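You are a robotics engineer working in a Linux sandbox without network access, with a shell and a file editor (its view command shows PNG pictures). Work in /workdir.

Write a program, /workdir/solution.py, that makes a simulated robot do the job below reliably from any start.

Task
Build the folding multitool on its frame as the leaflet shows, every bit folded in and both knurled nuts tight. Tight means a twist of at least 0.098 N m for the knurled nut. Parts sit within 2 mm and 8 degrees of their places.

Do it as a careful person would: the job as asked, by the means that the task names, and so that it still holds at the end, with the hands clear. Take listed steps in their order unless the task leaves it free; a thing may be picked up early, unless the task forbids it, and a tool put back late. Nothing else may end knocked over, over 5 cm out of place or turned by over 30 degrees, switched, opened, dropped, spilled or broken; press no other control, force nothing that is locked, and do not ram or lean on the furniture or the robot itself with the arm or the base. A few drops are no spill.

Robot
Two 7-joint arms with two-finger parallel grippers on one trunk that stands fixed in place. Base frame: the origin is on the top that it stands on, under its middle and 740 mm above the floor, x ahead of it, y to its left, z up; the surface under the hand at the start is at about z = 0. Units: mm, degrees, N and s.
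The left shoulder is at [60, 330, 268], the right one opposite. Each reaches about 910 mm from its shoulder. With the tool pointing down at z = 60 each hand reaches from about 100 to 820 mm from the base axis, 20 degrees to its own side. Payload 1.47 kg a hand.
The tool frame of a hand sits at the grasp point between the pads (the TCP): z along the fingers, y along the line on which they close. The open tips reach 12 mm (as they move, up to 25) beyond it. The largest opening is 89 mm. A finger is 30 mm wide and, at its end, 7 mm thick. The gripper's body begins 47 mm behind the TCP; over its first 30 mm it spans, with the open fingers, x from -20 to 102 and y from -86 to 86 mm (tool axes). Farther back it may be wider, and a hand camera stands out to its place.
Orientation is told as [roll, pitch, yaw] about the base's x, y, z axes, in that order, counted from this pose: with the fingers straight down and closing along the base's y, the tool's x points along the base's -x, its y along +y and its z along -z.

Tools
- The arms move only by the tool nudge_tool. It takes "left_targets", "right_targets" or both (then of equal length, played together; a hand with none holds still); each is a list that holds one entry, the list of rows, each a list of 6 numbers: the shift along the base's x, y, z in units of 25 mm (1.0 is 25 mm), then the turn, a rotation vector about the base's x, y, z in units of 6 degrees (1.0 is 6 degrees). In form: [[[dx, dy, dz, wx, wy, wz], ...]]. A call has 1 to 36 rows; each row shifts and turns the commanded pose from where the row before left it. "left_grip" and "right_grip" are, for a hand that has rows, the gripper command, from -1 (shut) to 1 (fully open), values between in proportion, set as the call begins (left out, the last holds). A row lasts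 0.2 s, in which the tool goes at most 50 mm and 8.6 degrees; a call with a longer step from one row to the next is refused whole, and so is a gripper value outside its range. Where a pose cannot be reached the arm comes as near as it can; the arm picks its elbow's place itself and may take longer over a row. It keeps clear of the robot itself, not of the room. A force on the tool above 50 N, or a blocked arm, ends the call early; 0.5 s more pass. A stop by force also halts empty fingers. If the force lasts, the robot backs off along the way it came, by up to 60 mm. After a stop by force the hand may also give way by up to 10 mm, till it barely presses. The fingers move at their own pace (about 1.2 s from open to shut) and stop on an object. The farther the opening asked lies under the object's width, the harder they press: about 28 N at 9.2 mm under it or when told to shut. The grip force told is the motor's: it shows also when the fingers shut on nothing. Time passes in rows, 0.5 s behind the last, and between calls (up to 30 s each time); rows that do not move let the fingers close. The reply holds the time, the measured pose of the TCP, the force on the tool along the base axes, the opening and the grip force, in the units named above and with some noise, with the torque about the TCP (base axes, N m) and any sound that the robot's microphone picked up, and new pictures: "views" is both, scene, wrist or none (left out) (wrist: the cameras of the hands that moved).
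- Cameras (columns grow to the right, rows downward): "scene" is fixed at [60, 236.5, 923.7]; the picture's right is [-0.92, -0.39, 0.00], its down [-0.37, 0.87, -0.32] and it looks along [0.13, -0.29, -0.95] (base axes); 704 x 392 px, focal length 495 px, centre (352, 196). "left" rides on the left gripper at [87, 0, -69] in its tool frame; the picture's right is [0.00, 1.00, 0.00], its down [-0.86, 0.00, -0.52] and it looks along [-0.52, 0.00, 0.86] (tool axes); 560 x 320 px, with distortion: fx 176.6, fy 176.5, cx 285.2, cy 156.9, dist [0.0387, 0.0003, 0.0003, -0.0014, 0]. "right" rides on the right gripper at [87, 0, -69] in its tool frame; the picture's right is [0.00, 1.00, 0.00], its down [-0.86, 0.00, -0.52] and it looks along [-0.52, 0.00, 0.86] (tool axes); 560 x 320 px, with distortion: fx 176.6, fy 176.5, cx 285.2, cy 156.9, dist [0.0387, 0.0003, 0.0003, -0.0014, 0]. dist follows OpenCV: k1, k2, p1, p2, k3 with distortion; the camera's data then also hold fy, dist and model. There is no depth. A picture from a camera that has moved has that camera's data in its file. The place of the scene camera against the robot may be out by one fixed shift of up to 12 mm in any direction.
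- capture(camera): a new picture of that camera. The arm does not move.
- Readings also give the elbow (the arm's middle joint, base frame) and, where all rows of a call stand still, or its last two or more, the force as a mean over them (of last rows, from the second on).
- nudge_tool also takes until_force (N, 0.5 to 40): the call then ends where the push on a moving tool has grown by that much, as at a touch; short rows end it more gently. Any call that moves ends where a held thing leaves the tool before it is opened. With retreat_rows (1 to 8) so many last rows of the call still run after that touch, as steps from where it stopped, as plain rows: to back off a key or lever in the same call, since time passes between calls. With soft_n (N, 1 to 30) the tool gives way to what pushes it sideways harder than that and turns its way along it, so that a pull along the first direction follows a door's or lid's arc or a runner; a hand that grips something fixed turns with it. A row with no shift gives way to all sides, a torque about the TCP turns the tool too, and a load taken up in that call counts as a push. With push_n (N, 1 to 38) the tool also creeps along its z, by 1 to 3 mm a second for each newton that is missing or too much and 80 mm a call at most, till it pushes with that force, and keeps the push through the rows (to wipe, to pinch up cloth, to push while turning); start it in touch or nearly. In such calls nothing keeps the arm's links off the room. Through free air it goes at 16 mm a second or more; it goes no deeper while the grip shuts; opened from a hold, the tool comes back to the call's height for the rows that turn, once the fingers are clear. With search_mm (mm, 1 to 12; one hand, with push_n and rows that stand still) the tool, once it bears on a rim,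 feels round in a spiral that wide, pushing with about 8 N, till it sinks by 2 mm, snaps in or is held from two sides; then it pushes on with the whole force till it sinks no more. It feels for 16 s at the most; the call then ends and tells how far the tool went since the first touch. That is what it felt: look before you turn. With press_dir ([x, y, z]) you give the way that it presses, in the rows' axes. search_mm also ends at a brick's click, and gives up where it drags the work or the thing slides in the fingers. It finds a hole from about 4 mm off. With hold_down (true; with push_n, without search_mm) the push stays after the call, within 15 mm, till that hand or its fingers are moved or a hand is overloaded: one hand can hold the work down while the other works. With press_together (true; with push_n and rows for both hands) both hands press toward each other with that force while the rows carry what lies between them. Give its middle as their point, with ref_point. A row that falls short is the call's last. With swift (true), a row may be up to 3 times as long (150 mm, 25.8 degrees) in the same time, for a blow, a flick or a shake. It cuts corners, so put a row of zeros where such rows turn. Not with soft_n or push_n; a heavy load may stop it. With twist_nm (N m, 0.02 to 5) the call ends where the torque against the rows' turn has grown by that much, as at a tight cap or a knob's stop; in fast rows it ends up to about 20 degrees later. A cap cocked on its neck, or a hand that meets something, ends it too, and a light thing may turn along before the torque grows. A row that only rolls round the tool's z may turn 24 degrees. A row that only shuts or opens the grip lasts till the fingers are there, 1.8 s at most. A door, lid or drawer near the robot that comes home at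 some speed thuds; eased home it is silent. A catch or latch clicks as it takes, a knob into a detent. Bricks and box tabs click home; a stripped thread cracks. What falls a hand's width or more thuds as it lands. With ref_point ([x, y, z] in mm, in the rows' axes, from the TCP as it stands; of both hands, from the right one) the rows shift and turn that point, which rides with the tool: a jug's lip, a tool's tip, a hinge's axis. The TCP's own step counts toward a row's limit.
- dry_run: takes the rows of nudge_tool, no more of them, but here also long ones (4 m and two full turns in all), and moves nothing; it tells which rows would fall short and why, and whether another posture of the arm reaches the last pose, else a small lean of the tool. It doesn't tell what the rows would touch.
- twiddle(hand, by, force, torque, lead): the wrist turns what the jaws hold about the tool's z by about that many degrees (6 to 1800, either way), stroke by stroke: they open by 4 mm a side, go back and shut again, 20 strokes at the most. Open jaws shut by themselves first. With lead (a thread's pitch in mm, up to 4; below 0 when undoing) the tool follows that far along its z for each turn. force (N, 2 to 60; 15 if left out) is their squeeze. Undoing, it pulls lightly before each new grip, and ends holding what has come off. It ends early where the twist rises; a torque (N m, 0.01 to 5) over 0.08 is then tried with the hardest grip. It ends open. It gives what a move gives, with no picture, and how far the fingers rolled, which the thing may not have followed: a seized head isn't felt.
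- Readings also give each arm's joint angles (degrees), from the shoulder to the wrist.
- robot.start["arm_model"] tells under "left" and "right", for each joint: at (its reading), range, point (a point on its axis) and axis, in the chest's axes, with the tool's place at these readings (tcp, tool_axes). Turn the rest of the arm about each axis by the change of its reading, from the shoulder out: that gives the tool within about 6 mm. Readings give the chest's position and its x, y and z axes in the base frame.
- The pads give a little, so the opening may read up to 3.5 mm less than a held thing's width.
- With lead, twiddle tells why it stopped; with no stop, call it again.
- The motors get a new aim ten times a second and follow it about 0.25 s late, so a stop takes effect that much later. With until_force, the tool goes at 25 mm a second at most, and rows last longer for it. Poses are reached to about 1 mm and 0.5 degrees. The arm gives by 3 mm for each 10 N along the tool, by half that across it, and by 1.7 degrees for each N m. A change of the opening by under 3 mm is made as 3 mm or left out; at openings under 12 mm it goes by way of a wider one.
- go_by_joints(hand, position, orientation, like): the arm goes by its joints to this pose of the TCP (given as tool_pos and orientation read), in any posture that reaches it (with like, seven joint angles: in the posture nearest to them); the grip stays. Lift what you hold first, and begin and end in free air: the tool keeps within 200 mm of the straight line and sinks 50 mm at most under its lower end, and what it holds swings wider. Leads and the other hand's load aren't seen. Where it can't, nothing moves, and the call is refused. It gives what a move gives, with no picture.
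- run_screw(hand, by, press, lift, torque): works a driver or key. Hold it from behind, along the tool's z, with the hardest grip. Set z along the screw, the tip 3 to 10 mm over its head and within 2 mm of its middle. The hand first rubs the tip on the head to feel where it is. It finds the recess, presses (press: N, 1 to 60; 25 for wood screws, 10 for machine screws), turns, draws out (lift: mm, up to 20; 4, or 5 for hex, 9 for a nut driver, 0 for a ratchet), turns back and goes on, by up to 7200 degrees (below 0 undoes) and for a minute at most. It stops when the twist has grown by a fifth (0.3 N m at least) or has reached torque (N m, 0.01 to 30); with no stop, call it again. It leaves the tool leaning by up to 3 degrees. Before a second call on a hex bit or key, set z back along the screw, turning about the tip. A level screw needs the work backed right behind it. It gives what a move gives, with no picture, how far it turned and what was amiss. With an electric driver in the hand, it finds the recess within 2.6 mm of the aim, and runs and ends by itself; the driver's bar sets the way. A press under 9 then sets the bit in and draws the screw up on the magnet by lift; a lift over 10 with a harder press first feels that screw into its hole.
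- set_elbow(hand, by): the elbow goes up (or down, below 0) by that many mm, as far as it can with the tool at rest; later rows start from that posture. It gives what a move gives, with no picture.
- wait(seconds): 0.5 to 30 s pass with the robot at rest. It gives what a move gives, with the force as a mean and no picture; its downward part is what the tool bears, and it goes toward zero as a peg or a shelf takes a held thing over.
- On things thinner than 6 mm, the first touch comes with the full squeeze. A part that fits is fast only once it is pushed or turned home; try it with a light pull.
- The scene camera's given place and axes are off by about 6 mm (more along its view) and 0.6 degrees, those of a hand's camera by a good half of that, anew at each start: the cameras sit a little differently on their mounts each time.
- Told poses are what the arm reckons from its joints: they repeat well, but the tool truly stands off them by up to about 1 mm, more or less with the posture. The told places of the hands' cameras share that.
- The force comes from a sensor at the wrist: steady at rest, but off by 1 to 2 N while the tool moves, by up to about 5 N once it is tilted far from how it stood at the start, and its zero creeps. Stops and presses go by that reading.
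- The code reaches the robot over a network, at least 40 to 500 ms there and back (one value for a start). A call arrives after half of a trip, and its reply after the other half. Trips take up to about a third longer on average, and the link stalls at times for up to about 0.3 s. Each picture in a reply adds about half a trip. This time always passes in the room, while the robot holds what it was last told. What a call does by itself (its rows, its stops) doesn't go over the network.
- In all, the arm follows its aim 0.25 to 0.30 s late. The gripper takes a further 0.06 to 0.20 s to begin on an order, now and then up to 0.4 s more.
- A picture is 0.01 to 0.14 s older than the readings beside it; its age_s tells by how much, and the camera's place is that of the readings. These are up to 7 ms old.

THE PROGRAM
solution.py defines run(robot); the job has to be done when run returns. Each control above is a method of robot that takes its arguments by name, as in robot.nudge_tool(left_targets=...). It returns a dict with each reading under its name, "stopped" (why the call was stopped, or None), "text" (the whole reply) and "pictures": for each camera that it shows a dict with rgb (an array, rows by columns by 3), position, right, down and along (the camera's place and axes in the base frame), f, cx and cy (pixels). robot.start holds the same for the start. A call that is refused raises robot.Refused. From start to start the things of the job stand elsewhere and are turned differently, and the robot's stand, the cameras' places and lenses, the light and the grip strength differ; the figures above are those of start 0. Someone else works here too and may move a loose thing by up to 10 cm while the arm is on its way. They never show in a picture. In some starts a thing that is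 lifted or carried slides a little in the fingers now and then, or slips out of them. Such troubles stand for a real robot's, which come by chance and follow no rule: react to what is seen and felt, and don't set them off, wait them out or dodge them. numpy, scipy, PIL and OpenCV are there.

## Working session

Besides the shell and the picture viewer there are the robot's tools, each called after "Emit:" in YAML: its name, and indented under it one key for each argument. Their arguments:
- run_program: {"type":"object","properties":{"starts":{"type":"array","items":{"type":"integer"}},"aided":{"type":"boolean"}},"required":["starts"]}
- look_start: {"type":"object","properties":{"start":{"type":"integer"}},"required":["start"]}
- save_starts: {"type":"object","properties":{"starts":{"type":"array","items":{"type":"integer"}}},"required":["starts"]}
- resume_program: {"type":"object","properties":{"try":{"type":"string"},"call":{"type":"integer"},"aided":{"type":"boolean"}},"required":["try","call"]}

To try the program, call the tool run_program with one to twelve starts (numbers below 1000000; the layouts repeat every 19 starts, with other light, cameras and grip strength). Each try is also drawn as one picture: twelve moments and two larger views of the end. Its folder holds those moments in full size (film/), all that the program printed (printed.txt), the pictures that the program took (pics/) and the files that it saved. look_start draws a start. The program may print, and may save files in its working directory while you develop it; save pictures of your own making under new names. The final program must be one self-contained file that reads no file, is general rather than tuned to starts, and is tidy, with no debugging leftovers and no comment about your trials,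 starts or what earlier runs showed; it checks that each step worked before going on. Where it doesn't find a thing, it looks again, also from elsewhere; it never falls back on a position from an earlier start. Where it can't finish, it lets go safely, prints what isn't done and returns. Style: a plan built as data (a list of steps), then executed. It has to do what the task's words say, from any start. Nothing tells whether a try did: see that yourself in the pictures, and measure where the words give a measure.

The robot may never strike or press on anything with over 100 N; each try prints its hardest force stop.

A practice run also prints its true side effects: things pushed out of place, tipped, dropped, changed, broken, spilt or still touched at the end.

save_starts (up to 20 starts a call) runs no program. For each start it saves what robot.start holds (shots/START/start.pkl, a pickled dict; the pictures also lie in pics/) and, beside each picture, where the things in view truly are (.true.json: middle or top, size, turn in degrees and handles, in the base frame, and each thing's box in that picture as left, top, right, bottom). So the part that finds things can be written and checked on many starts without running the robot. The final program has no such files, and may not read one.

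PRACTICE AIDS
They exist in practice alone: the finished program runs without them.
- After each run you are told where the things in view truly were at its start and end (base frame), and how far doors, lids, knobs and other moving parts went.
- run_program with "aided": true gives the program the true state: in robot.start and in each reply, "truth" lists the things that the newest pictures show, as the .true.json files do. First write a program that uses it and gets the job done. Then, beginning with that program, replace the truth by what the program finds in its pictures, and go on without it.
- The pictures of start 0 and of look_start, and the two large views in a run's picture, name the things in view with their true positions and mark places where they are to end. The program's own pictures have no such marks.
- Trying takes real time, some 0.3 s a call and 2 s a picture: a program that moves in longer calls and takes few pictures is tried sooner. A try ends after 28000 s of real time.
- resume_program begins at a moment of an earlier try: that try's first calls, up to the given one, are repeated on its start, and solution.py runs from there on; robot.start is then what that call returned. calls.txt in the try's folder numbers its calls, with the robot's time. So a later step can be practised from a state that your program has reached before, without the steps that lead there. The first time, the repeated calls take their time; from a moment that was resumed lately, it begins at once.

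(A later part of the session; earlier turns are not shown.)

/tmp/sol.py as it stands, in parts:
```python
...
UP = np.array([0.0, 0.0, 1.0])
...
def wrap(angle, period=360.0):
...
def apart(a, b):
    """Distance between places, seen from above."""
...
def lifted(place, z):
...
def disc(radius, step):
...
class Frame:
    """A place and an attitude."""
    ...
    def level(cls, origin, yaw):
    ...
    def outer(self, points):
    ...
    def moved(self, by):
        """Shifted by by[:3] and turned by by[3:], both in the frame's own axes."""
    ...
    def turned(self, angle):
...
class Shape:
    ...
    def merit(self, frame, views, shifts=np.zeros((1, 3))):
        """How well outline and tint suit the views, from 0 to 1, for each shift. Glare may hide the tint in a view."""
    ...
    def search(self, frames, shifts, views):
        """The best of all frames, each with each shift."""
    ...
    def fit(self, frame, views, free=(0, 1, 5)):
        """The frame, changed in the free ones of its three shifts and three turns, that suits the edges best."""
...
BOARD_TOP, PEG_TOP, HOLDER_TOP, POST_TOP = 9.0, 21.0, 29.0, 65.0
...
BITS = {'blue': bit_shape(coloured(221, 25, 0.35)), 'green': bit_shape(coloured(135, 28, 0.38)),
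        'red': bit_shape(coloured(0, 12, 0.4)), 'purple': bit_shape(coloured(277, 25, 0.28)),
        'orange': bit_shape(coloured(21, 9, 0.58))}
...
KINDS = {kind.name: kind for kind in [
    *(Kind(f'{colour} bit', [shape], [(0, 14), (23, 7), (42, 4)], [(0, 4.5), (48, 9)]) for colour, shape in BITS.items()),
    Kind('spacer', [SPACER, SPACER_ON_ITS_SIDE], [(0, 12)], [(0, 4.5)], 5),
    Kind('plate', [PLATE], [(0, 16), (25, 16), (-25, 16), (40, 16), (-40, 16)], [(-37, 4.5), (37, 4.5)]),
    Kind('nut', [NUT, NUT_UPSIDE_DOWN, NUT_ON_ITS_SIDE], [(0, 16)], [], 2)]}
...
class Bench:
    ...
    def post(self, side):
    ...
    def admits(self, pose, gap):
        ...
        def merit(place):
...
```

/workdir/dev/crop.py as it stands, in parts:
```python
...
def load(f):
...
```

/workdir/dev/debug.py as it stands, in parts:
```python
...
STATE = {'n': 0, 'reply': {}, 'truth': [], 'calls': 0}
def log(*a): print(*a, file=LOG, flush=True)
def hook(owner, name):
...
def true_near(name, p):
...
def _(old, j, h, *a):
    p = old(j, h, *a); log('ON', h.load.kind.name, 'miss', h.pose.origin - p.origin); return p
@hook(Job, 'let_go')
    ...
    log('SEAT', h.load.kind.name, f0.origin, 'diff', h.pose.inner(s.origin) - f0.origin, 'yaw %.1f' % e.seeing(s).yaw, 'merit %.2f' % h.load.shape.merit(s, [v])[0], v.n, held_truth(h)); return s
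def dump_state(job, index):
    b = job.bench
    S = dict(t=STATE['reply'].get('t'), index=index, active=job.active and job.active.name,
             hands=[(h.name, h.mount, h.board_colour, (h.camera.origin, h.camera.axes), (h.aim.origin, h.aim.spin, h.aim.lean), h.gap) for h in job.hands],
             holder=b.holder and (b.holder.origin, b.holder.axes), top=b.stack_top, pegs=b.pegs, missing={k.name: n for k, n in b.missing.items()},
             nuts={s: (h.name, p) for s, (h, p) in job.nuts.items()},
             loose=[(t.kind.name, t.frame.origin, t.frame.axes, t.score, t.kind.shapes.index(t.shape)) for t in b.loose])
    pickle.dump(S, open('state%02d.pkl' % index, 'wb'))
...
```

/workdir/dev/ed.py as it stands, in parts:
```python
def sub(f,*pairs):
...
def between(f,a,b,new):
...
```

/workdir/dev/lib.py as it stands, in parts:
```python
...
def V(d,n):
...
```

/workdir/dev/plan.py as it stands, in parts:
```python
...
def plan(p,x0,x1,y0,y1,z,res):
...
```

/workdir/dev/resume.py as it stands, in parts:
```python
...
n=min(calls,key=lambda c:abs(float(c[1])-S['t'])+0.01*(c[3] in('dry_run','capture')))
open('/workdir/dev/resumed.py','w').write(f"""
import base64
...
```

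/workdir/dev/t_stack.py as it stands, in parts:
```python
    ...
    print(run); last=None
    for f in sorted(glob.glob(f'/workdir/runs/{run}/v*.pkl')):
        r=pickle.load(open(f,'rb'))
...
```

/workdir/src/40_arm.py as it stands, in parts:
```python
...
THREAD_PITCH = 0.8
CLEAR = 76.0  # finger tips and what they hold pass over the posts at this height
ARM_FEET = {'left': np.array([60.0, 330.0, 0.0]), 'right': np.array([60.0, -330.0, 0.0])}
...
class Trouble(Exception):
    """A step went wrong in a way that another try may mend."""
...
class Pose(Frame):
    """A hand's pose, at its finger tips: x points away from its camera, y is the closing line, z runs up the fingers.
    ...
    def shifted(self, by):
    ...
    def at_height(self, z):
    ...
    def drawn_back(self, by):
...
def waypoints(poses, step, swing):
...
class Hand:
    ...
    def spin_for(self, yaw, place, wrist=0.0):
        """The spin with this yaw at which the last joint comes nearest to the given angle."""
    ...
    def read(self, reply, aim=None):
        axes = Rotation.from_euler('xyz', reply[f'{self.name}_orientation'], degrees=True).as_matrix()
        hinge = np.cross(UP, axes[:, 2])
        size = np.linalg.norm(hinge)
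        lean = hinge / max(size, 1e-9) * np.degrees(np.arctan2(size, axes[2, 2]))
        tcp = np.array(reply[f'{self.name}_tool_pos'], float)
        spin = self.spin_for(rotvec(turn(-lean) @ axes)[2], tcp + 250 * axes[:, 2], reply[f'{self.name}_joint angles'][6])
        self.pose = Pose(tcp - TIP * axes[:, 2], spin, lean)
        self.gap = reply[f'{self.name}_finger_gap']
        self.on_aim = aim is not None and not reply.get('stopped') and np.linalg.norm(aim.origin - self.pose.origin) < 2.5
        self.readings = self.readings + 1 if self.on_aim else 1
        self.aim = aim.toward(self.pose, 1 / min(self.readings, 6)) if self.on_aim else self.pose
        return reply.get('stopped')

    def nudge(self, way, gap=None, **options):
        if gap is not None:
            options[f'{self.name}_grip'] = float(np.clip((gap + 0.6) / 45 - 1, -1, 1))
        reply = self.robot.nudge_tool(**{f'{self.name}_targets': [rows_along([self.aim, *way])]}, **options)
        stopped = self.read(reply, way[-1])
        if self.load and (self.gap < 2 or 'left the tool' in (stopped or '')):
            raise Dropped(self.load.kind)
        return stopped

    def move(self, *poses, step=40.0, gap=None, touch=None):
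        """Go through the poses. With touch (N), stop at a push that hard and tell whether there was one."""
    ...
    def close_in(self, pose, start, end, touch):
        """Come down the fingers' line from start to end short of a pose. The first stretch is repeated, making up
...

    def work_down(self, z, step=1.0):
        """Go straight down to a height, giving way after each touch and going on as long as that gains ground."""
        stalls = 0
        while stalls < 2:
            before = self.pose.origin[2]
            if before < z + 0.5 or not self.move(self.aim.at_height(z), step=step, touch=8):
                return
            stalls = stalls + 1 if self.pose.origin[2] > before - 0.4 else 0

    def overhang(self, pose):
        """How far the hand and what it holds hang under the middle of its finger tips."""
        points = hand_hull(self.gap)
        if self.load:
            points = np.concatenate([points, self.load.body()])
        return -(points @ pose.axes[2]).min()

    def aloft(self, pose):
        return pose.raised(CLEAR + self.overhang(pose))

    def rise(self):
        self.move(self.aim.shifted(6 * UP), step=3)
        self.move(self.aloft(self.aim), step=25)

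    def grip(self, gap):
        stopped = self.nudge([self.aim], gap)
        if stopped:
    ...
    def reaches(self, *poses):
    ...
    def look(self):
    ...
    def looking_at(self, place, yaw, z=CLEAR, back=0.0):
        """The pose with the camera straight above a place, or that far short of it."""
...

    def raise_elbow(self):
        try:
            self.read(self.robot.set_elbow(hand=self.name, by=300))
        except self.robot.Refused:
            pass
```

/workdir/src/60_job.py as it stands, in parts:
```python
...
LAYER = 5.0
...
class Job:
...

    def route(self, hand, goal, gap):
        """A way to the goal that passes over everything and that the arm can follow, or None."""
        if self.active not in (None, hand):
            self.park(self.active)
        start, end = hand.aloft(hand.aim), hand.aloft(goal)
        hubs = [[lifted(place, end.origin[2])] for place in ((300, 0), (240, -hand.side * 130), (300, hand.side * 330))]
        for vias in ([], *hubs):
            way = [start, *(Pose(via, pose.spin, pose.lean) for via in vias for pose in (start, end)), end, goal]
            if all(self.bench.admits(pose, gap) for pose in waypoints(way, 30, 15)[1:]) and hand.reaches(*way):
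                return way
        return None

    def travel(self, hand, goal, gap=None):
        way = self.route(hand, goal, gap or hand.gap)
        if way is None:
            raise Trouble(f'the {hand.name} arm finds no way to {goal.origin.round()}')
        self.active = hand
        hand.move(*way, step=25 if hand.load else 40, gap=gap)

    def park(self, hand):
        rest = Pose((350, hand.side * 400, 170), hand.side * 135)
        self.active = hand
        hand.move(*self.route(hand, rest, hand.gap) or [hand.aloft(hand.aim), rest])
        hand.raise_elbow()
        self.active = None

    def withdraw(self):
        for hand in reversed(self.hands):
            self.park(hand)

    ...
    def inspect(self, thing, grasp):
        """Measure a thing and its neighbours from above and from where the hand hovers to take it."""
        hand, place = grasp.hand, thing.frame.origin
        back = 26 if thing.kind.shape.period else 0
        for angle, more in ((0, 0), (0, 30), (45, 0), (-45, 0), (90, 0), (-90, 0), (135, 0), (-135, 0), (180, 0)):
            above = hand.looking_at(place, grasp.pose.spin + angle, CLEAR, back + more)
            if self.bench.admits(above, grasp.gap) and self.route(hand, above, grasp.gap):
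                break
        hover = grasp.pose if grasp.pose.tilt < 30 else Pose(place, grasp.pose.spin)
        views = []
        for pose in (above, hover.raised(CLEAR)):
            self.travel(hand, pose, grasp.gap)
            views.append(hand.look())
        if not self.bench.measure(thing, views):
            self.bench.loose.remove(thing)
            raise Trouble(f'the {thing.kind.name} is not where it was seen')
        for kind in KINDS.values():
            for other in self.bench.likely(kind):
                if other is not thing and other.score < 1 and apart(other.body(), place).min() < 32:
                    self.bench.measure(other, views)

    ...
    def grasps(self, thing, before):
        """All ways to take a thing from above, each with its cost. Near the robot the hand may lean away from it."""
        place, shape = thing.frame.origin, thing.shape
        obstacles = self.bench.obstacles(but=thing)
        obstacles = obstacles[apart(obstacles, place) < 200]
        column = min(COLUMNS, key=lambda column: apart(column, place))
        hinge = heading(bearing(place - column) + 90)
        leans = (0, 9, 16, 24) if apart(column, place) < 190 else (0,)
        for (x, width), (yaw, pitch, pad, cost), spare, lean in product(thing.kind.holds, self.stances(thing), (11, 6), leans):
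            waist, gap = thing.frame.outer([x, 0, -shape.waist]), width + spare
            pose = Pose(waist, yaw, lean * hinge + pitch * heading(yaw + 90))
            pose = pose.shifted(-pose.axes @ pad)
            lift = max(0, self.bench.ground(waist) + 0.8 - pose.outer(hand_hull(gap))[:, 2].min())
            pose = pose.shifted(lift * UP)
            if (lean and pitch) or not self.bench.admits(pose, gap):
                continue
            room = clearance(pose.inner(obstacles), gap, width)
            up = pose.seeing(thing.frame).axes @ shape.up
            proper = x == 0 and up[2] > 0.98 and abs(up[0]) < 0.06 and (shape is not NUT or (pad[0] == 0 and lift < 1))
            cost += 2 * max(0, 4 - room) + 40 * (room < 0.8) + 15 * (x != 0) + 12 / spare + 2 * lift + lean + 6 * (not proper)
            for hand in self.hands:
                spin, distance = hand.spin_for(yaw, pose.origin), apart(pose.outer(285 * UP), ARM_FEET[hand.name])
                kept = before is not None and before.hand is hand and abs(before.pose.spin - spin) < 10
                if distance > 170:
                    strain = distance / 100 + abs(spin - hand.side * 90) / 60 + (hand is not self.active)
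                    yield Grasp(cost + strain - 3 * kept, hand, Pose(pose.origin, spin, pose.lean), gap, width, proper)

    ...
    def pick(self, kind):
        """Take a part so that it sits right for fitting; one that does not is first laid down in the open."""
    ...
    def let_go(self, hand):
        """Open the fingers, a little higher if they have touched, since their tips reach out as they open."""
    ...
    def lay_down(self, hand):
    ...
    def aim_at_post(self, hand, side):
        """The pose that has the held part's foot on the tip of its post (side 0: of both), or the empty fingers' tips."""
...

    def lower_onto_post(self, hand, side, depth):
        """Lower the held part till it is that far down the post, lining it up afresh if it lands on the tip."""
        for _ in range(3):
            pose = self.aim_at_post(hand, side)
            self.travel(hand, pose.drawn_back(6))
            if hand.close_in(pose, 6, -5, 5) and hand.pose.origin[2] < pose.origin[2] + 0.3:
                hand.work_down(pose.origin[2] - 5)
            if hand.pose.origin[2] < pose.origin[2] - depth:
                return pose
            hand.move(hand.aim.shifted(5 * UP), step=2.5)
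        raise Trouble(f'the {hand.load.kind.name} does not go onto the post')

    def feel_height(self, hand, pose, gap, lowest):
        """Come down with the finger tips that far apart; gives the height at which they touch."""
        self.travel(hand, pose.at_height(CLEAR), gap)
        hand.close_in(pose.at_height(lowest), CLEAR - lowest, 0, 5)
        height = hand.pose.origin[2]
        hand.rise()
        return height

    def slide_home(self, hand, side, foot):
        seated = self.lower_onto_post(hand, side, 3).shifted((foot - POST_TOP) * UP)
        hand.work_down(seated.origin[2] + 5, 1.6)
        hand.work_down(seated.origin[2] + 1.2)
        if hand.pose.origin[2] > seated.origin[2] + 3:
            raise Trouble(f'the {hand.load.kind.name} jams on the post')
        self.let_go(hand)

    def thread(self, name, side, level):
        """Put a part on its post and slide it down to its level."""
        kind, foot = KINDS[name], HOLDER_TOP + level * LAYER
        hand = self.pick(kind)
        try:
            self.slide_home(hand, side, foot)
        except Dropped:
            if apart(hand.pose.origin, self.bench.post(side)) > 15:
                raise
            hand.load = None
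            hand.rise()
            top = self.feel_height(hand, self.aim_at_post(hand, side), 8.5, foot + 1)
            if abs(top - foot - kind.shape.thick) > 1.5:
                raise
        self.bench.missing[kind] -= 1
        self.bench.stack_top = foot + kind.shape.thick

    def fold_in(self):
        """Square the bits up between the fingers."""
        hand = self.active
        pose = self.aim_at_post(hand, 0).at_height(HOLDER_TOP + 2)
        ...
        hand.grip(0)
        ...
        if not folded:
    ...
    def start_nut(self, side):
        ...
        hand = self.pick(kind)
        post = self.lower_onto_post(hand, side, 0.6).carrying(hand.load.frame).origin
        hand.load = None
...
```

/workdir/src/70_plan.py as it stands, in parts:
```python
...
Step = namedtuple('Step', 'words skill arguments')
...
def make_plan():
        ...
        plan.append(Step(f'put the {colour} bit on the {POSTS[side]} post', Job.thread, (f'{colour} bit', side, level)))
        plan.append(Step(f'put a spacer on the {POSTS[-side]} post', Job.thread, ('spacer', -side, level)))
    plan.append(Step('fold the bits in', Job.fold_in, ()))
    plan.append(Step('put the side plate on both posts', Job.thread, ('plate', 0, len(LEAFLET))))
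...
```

```bash
cd /workdir && cat > dev/t_skew.py <<'EOF'
from lib import *
LEAF=[('blue',1),('green',-1),('red',1),('purple',-1),('orange',1)]
for run in sys.argv[1:]:
    out=[]
    for f in sorted(glob.glob(f'/workdir/runs/{run}/v*.pkl')):
        r=pickle.load(open(f,'rb'))
        if not r['holder'] or not r['load'] or r['load'][0]!='spacer': continue
        v=V(run,int(f[-7:-4])); h=v.holder
        on=[t for t in r['truth'] if 'bit' in t['name'] and apart(t['centre'],h.origin)<20 and t['centre'][2]<58]
        if not on: continue
        t=max(on,key=lambda t:t['centre'][2]); c=t['name'].split()[0]; lv=[x for x,_ in LEAF].index(c); side=LEAF[lv][1]; shape=BITS[c]
        t0=time.time()
        folded=Frame.level(lifted(h.outer([side*37,0,0]),29+5*lv+5.2),h.yaw+90+90*side)
        frames=[folded.turned(a).moved([0,0,0,0,p,0]) for a in range(-24,25,1) for p in (0,5)]
        seen=shape.fit(shape.search(frames,disc(1.2,0.6),[v]),[v],(0,1,5))
        out.append('%s %.1f/%d t%d/%d m%.2f'%(c[:3],wrap(seen.yaw-folded.yaw),wrap(t['yaw']-90,180),seen.tilt,t['tilt'],shape.merit(seen,[v])[0]))
    print(run,' | '.join(out),'%.1fs'%(time.time()-t0))
EOF
python3 dev/t_skew.py 026_start{0,1,5,6,9,14} 023_start{3,4}
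```

```text
026_start0 blu -0.4/0 t5/0 m0.12 | gre 1.1/1 t0/1 m0.62 | red 1.0/1 t5/1 m0.09 | pur 1.6/1 t0/1 m0.62 | ora 0.8/0 t5/2 m0.07 0.2s
026_start1 blu -3.1/0 t0/0 m0.04 | gre -2.6/-2 t0/1 m0.58 | red -3.9/1 t4/1 m0.06 | pur -2.3/-1 t4/1 m0.61 | ora 0.7/1 t4/2 m0.04 | ora -1.1/1 t4/2 m0.04 0.2s
026_start5 blu -1.0/0 t4/0 m0.06 | gre -1.1/-1 t0/1 m0.62 | red 0.8/1 t4/1 m0.06 | pur -1.6/-1 t4/1 m0.66 | ora 1.3/-1 t4/2 m0.04 0.2s
026_start6 blu -0.1/0 t4/0 m0.04 | gre 6.2/7 t0/1 m0.57 | red -5.1/-1 t0/1 m0.04 | pur 11.5/12 t5/6 m0.62 | ora 4.9/-1 t0/2 m0.02 0.2s
026_start9 blu 0.2/0 t4/0 m0.08 | gre -1.1/0 t0/1 m0.56 | red 0.6/1 t4/1 m0.04 0.3s
026_start14 blu 0.9/0 t4/0 m0.06 | gre -1.1/0 t0/1 m0.60 | red -0.7/-1 t0/1 m0.06 | pur 2.0/-3 t4/1 m0.06 | ora -0.8/1 t0/2 m0.65 0.2s
023_start3 blu 0.8/0 t0/0 m0.08 | gre -1.2/-1 t0/1 m0.56 | red -1.0/-1 t4/1 m0.08 | pur 1.6/2 t0/1 m0.55 | ora -0.4/0 t0/2 m0.06 0.7s
023_start4 blu -1.1/0 t0/0 m0.04 | gre 1.5/1 t0/1 m0.57 | red -0.3/-1 t4/1 m0.04 | pur 0.4/1 t4/1 m0.63 | ora -3.5/-4 t4/2 m0.65 0.3s
```

```bash
cd /workdir && cat > /tmp/e.py <<'EOF'
import sys; sys.path.insert(0,'/workdir/dev')
from ed import *
sub('src/40_arm.py',
"        self.gap = reply[f'{self.name}_finger_gap']\n",
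"""        self.gap, self.joints = reply[f'{self.name}_finger_gap'], reply[f'{self.name}_joint angles']
        self.force = np.array(reply.get(f'{self.name}_mean force', reply[f'{self.name}_wrist_force']))
""",
"        stopped = self.read(reply, way[-1])\n","        stopped = self.read(reply, None if 'push_n' in options else way[-1])\n")
between('src/40_arm.py','    def work_down(self','    def overhang(','''    def work_down(self, z, step=1.0):
        """Take the held part down its post to a height. Where it is held up, it feels round for the way on."""
        stalls = 0
        while stalls < 4:
            before = self.pose.origin[2]
            if before < z + 0.5 or not self.move(self.aim.at_height(z), step=step, touch=8):
                return
            stalls = stalls + 1 if self.pose.origin[2] > before - 0.4 else 0
            if stalls in (1, 3):
                self.nudge([self.aim] * 2, push_n=8, search_mm=2)

    def sideways_force(self, shift=0.0):
        self.nudge([self.aim.shifted(shift)] * 4)
        return self.force * [1, 1, 0]

    def ease(self, unloaded):
        """Shift till the held part no longer bears sideways on its post, or it would spin as the fingers open."""
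        shift = 0.0
        for _ in range(8):
            push = self.sideways_force(shift) - unloaded
            if np.linalg.norm(push) < 0.5:
                return
            shift = 0.3 * push / np.linalg.norm(push)

''')
between('src/40_arm.py','    def raise_elbow(self):',None,'''    def keep_elbow_up(self):
        """Left alone, the elbow wanders sideways and down, toward the walls."""
        if abs(np.sin(np.radians(self.joints[1])) * np.sin(np.radians(self.joints[2]))) > 0.28:
            try:
                self.read(self.robot.set_elbow(hand=self.name, by=300))
            except self.robot.Refused:
                pass

    def sweep(self, poses, gap=None):
        """Go through poses in free air, a stretch at a time."""
        way = waypoints([self.aim, *poses], 25.0 if self.load else 40.0, 8.0)[1:]
        count = int(np.ceil(len(way) / 12))
        for i in range(count):
            self.move(*way[i * len(way) // count:(i + 1) * len(way) // count], step=45.0, gap=gap)
            self.keep_elbow_up()
''')
sub('src/40_arm.py',"CLEAR = 76.0","CRAMPED = 210.0  # nearer to its foot than this, an arm has to swing its elbow out\nCLEAR = 76.0",
"    def aloft(self, pose):","""    def outreach(self, pose):
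        return apart(pose.outer(285 * UP), ARM_FEET[self.name])

    def aloft(self, pose):""")
between('src/60_job.py','    def route(','    def withdraw(','''    def route(self, hand, goal, gap):
        """A way to the goal that passes over everything and that the arm can follow, or None."""
        if self.active not in (None, hand):
            self.park(self.active)
        start, end = hand.aloft(hand.aim), hand.aloft(goal)
        nearest = min(CRAMPED, hand.outreach(start), hand.outreach(end)) - 10
        hubs = [[lifted(place, end.origin[2])] for place in ((300, 0), (240, -hand.side * 130), (300, hand.side * 300))]
        for vias in ([], *hubs):
            way = [start, *(Pose(via, pose.spin, pose.lean) for via in vias for pose in (start, end)), end, goal]
            free = all(self.bench.admits(pose, gap) and hand.outreach(pose) > nearest for pose in waypoints(way, 30, 15)[1:])
            if free and hand.reaches(*way):
                return way
        return None

    def travel(self, hand, goal, gap=None):
        way = self.route(hand, goal, gap or hand.gap)
        if way is None:
            raise Trouble(f'the {hand.name} arm finds no way to {goal.origin.round()}')
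        self.active = hand
        hand.sweep(way[:-1], gap)
        hand.move(goal, step=25, gap=gap)

    def park(self, hand):
        rest = Pose((350, hand.side * 400, 170), hand.side * 135)
        self.active = hand
        hand.sweep(self.route(hand, rest, hand.gap) or [hand.aloft(hand.aim), rest])
        self.active = None

''')
sub('src/60_job.py',
"""            if self.bench.admits(above, grasp.gap) and self.route(hand, above, grasp.gap):
                break""",
"""            if hand.outreach(above) > min(CRAMPED, hand.outreach(grasp.pose)) and self.route(hand, above, grasp.gap):
                break""",
"""                spin, distance = hand.spin_for(yaw, pose.origin), apart(pose.outer(285 * UP), ARM_FEET[hand.name])
""","""                spin, distance = hand.spin_for(yaw, pose.origin), hand.outreach(pose)
""",
"""                if distance > 170:
                    strain = distance / 100 + abs(spin - hand.side * 90) / 60 + (hand is not self.active)
""","""                if distance > CRAMPED - 30:
                    strain = distance / 100 + 15 * (distance < CRAMPED) + abs(spin - hand.side * 90) / 60 + (hand is not self.active)
""")
between('src/60_job.py','    def lower_onto_post(','    def feel_height(','''    def lower_onto_post(self, hand, side, depth):
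        """Lower the held part till it is that far down the post. Gives the pose at the tip and the force in free air."""
        for _ in range(3):
            pose = self.aim_at_post(hand, side)
            self.travel(hand, pose.drawn_back(6))
            unloaded = hand.sideways_force()
            hand.close_in(pose, 6, -5, 5)
            hand.work_down(pose.origin[2] - depth - 0.5)
            if hand.pose.origin[2] < pose.origin[2] - depth + 0.2:
                return pose, unloaded
            hand.move(hand.aim.shifted(5 * UP), step=2.5)
        raise Trouble(f'the {hand.load.kind.name} does not go onto the post')

''')
between('src/60_job.py','    def slide_home(','    def thread(','''    def slide_home(self, hand, z, unloaded):
        """Slide the held part down its post and let go of it just short of the height z of the finger tips."""
        hand.work_down(z + 5, 1.6)
        hand.work_down(z + 1.2)
        if hand.pose.origin[2] > z + 3:
            raise Trouble(f'the {hand.load.kind.name} jams on the post')
        if hand.pose.origin[2] < z + 0.7 or not hand.on_aim:
            hand.move(hand.aim.at_height(z + 1.4))
        hand.ease(unloaded)
        self.let_go(hand)

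''')
sub('src/60_job.py',"""            self.slide_home(hand, side, foot)
""","""            pose, unloaded = self.lower_onto_post(hand, side, 3)
            self.slide_home(hand, pose.origin[2] + foot - POST_TOP, unloaded)
""",
"self.lower_onto_post(hand, side, 0.6).carrying","self.lower_onto_post(hand, side, 0.7)[0].carrying",
"    def fold_in(self):",'''    def sight_bit(self, hand, shape, folded):
        """The frame of the topmost bit, which is near the given one if it is folded in."""
        self.travel(hand, hand.looking_at(self.bench.holder.origin, hand.aim.spin, back=30), 25)
        view = hand.look()
        for turns in (range(-24, 25), range(-180, 180, 2)):
            frames = [folded.turned(angle).moved([0, 0, 0, 0, droop, 0]) for angle in turns for droop in (0, 5)]
            seen = shape.fit(shape.search(frames, disc(1.2, 0.6), [view]), [view])
            if shape.merit(seen, [view])[0] > 0.35:
                return seen
        raise Trouble('the bit is not to be seen on its post')

    def straighten(self, name, side):
        """See that the topmost bit points at the other post; else lift it a little, so that its tip is free, and swing it in."""
        hand, kind = self.active, KINDS[name]
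        folded = Frame.level(lifted(self.bench.post(side), self.bench.stack_top), self.bench.holder.yaw + 90 + 90 * side)
        seen = self.sight_bit(hand, kind.shape, folded)
        skew = wrap(seen.yaw - folded.yaw)
        if abs(skew) < 2.8:
            return
        place = lifted(seen.origin, self.bench.stack_top - LAYER + 1.2)
        pose = Pose(place, hand.spin_for(self.bench.holder.yaw + 90 - 90 * hand.side, place) + skew)
        self.travel(hand, pose.at_height(CLEAR), 25)
        unloaded = hand.sideways_force()
        if hand.close_in(pose, CLEAR - place[2], 0, 5):
            raise Trouble(f'the fingers met something beside the {name}')
        hand.grip(0)
        hand.move(hand.aim.shifted(5 * UP), step=1.0, touch=10)
        hand.move(Pose(hand.aim.origin, hand.aim.spin - skew))
        hand.work_down(place[2] + 0.6)
        hand.ease(unloaded)
        self.let_go(hand)
        if abs(wrap(self.sight_bit(hand, kind.shape, folded).yaw - folded.yaw)) > 2.8:
            raise Trouble(f'the {name} is not folded in')

    def fold_in(self):''')
sub('src/70_plan.py',"""        plan.append(Step(f'put a spacer""","""        plan.append(Step(f'fold the {colour} bit in', Job.straighten, (f'{colour} bit', side)))
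        plan.append(Step(f'put a spacer""","Step('fold the bits in'","Step('square the bits up'")
sub('dev/debug.py',"log('ON', h.load.kind.name, 'miss', h.pose.origin - p.origin)","log('ON', h.load.kind.name, 'miss', h.pose.origin - p[0].origin)",
"def dump_state","""@hook(Hand, 'nudge')
def _(old, h, way, gap=None, **o):
    st = old(h, way, gap, **o)
    if 'push_n' in o: log('SEARCH', st, [x for x in STATE['reply']['text'].split('\\n') if not x.startswith(('left_', 'right_', 'chest', 't:'))][:3])
    return st
@hook(Hand, 'ease')
def _(old, h, u):
    t = STATE['reply']['t']; old(h, u); log('EASE', (h.force - u)[:2], 'dt %.0f' % (STATE['reply']['t'] - t), 'left_mean force' in STATE['reply'])
@hook(Job, 'sight_bit')
def _(old, j, h, shape, folded):
    s = old(j, h, shape, folded); log('SKEW %.1f' % wrap(s.yaw - folded.yaw), 't%.0f' % s.tilt, STATE['n'], true_near([c for c in BITS if BITS[c] is shape][0], s.origin)); return s
def dump_state""")
EOF
python3 /tmp/e.py
cat > dev/nonut.py <<'EOF'

def pick_and_lay(job):
    hand = job.pick(KINDS['nut']); job.lay_down(hand); job.bench.loose.pop(); job.bench.missing[KINDS['nut']] -= 1
_plan = make_plan
def make_plan(): return [s for s in _plan() if 'nut' not in s.words][:-1] + [Step('pick nut', pick_and_lay, ())] * 2
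EOF
dev/build.sh debug nonut
```

```text
(no output)
```

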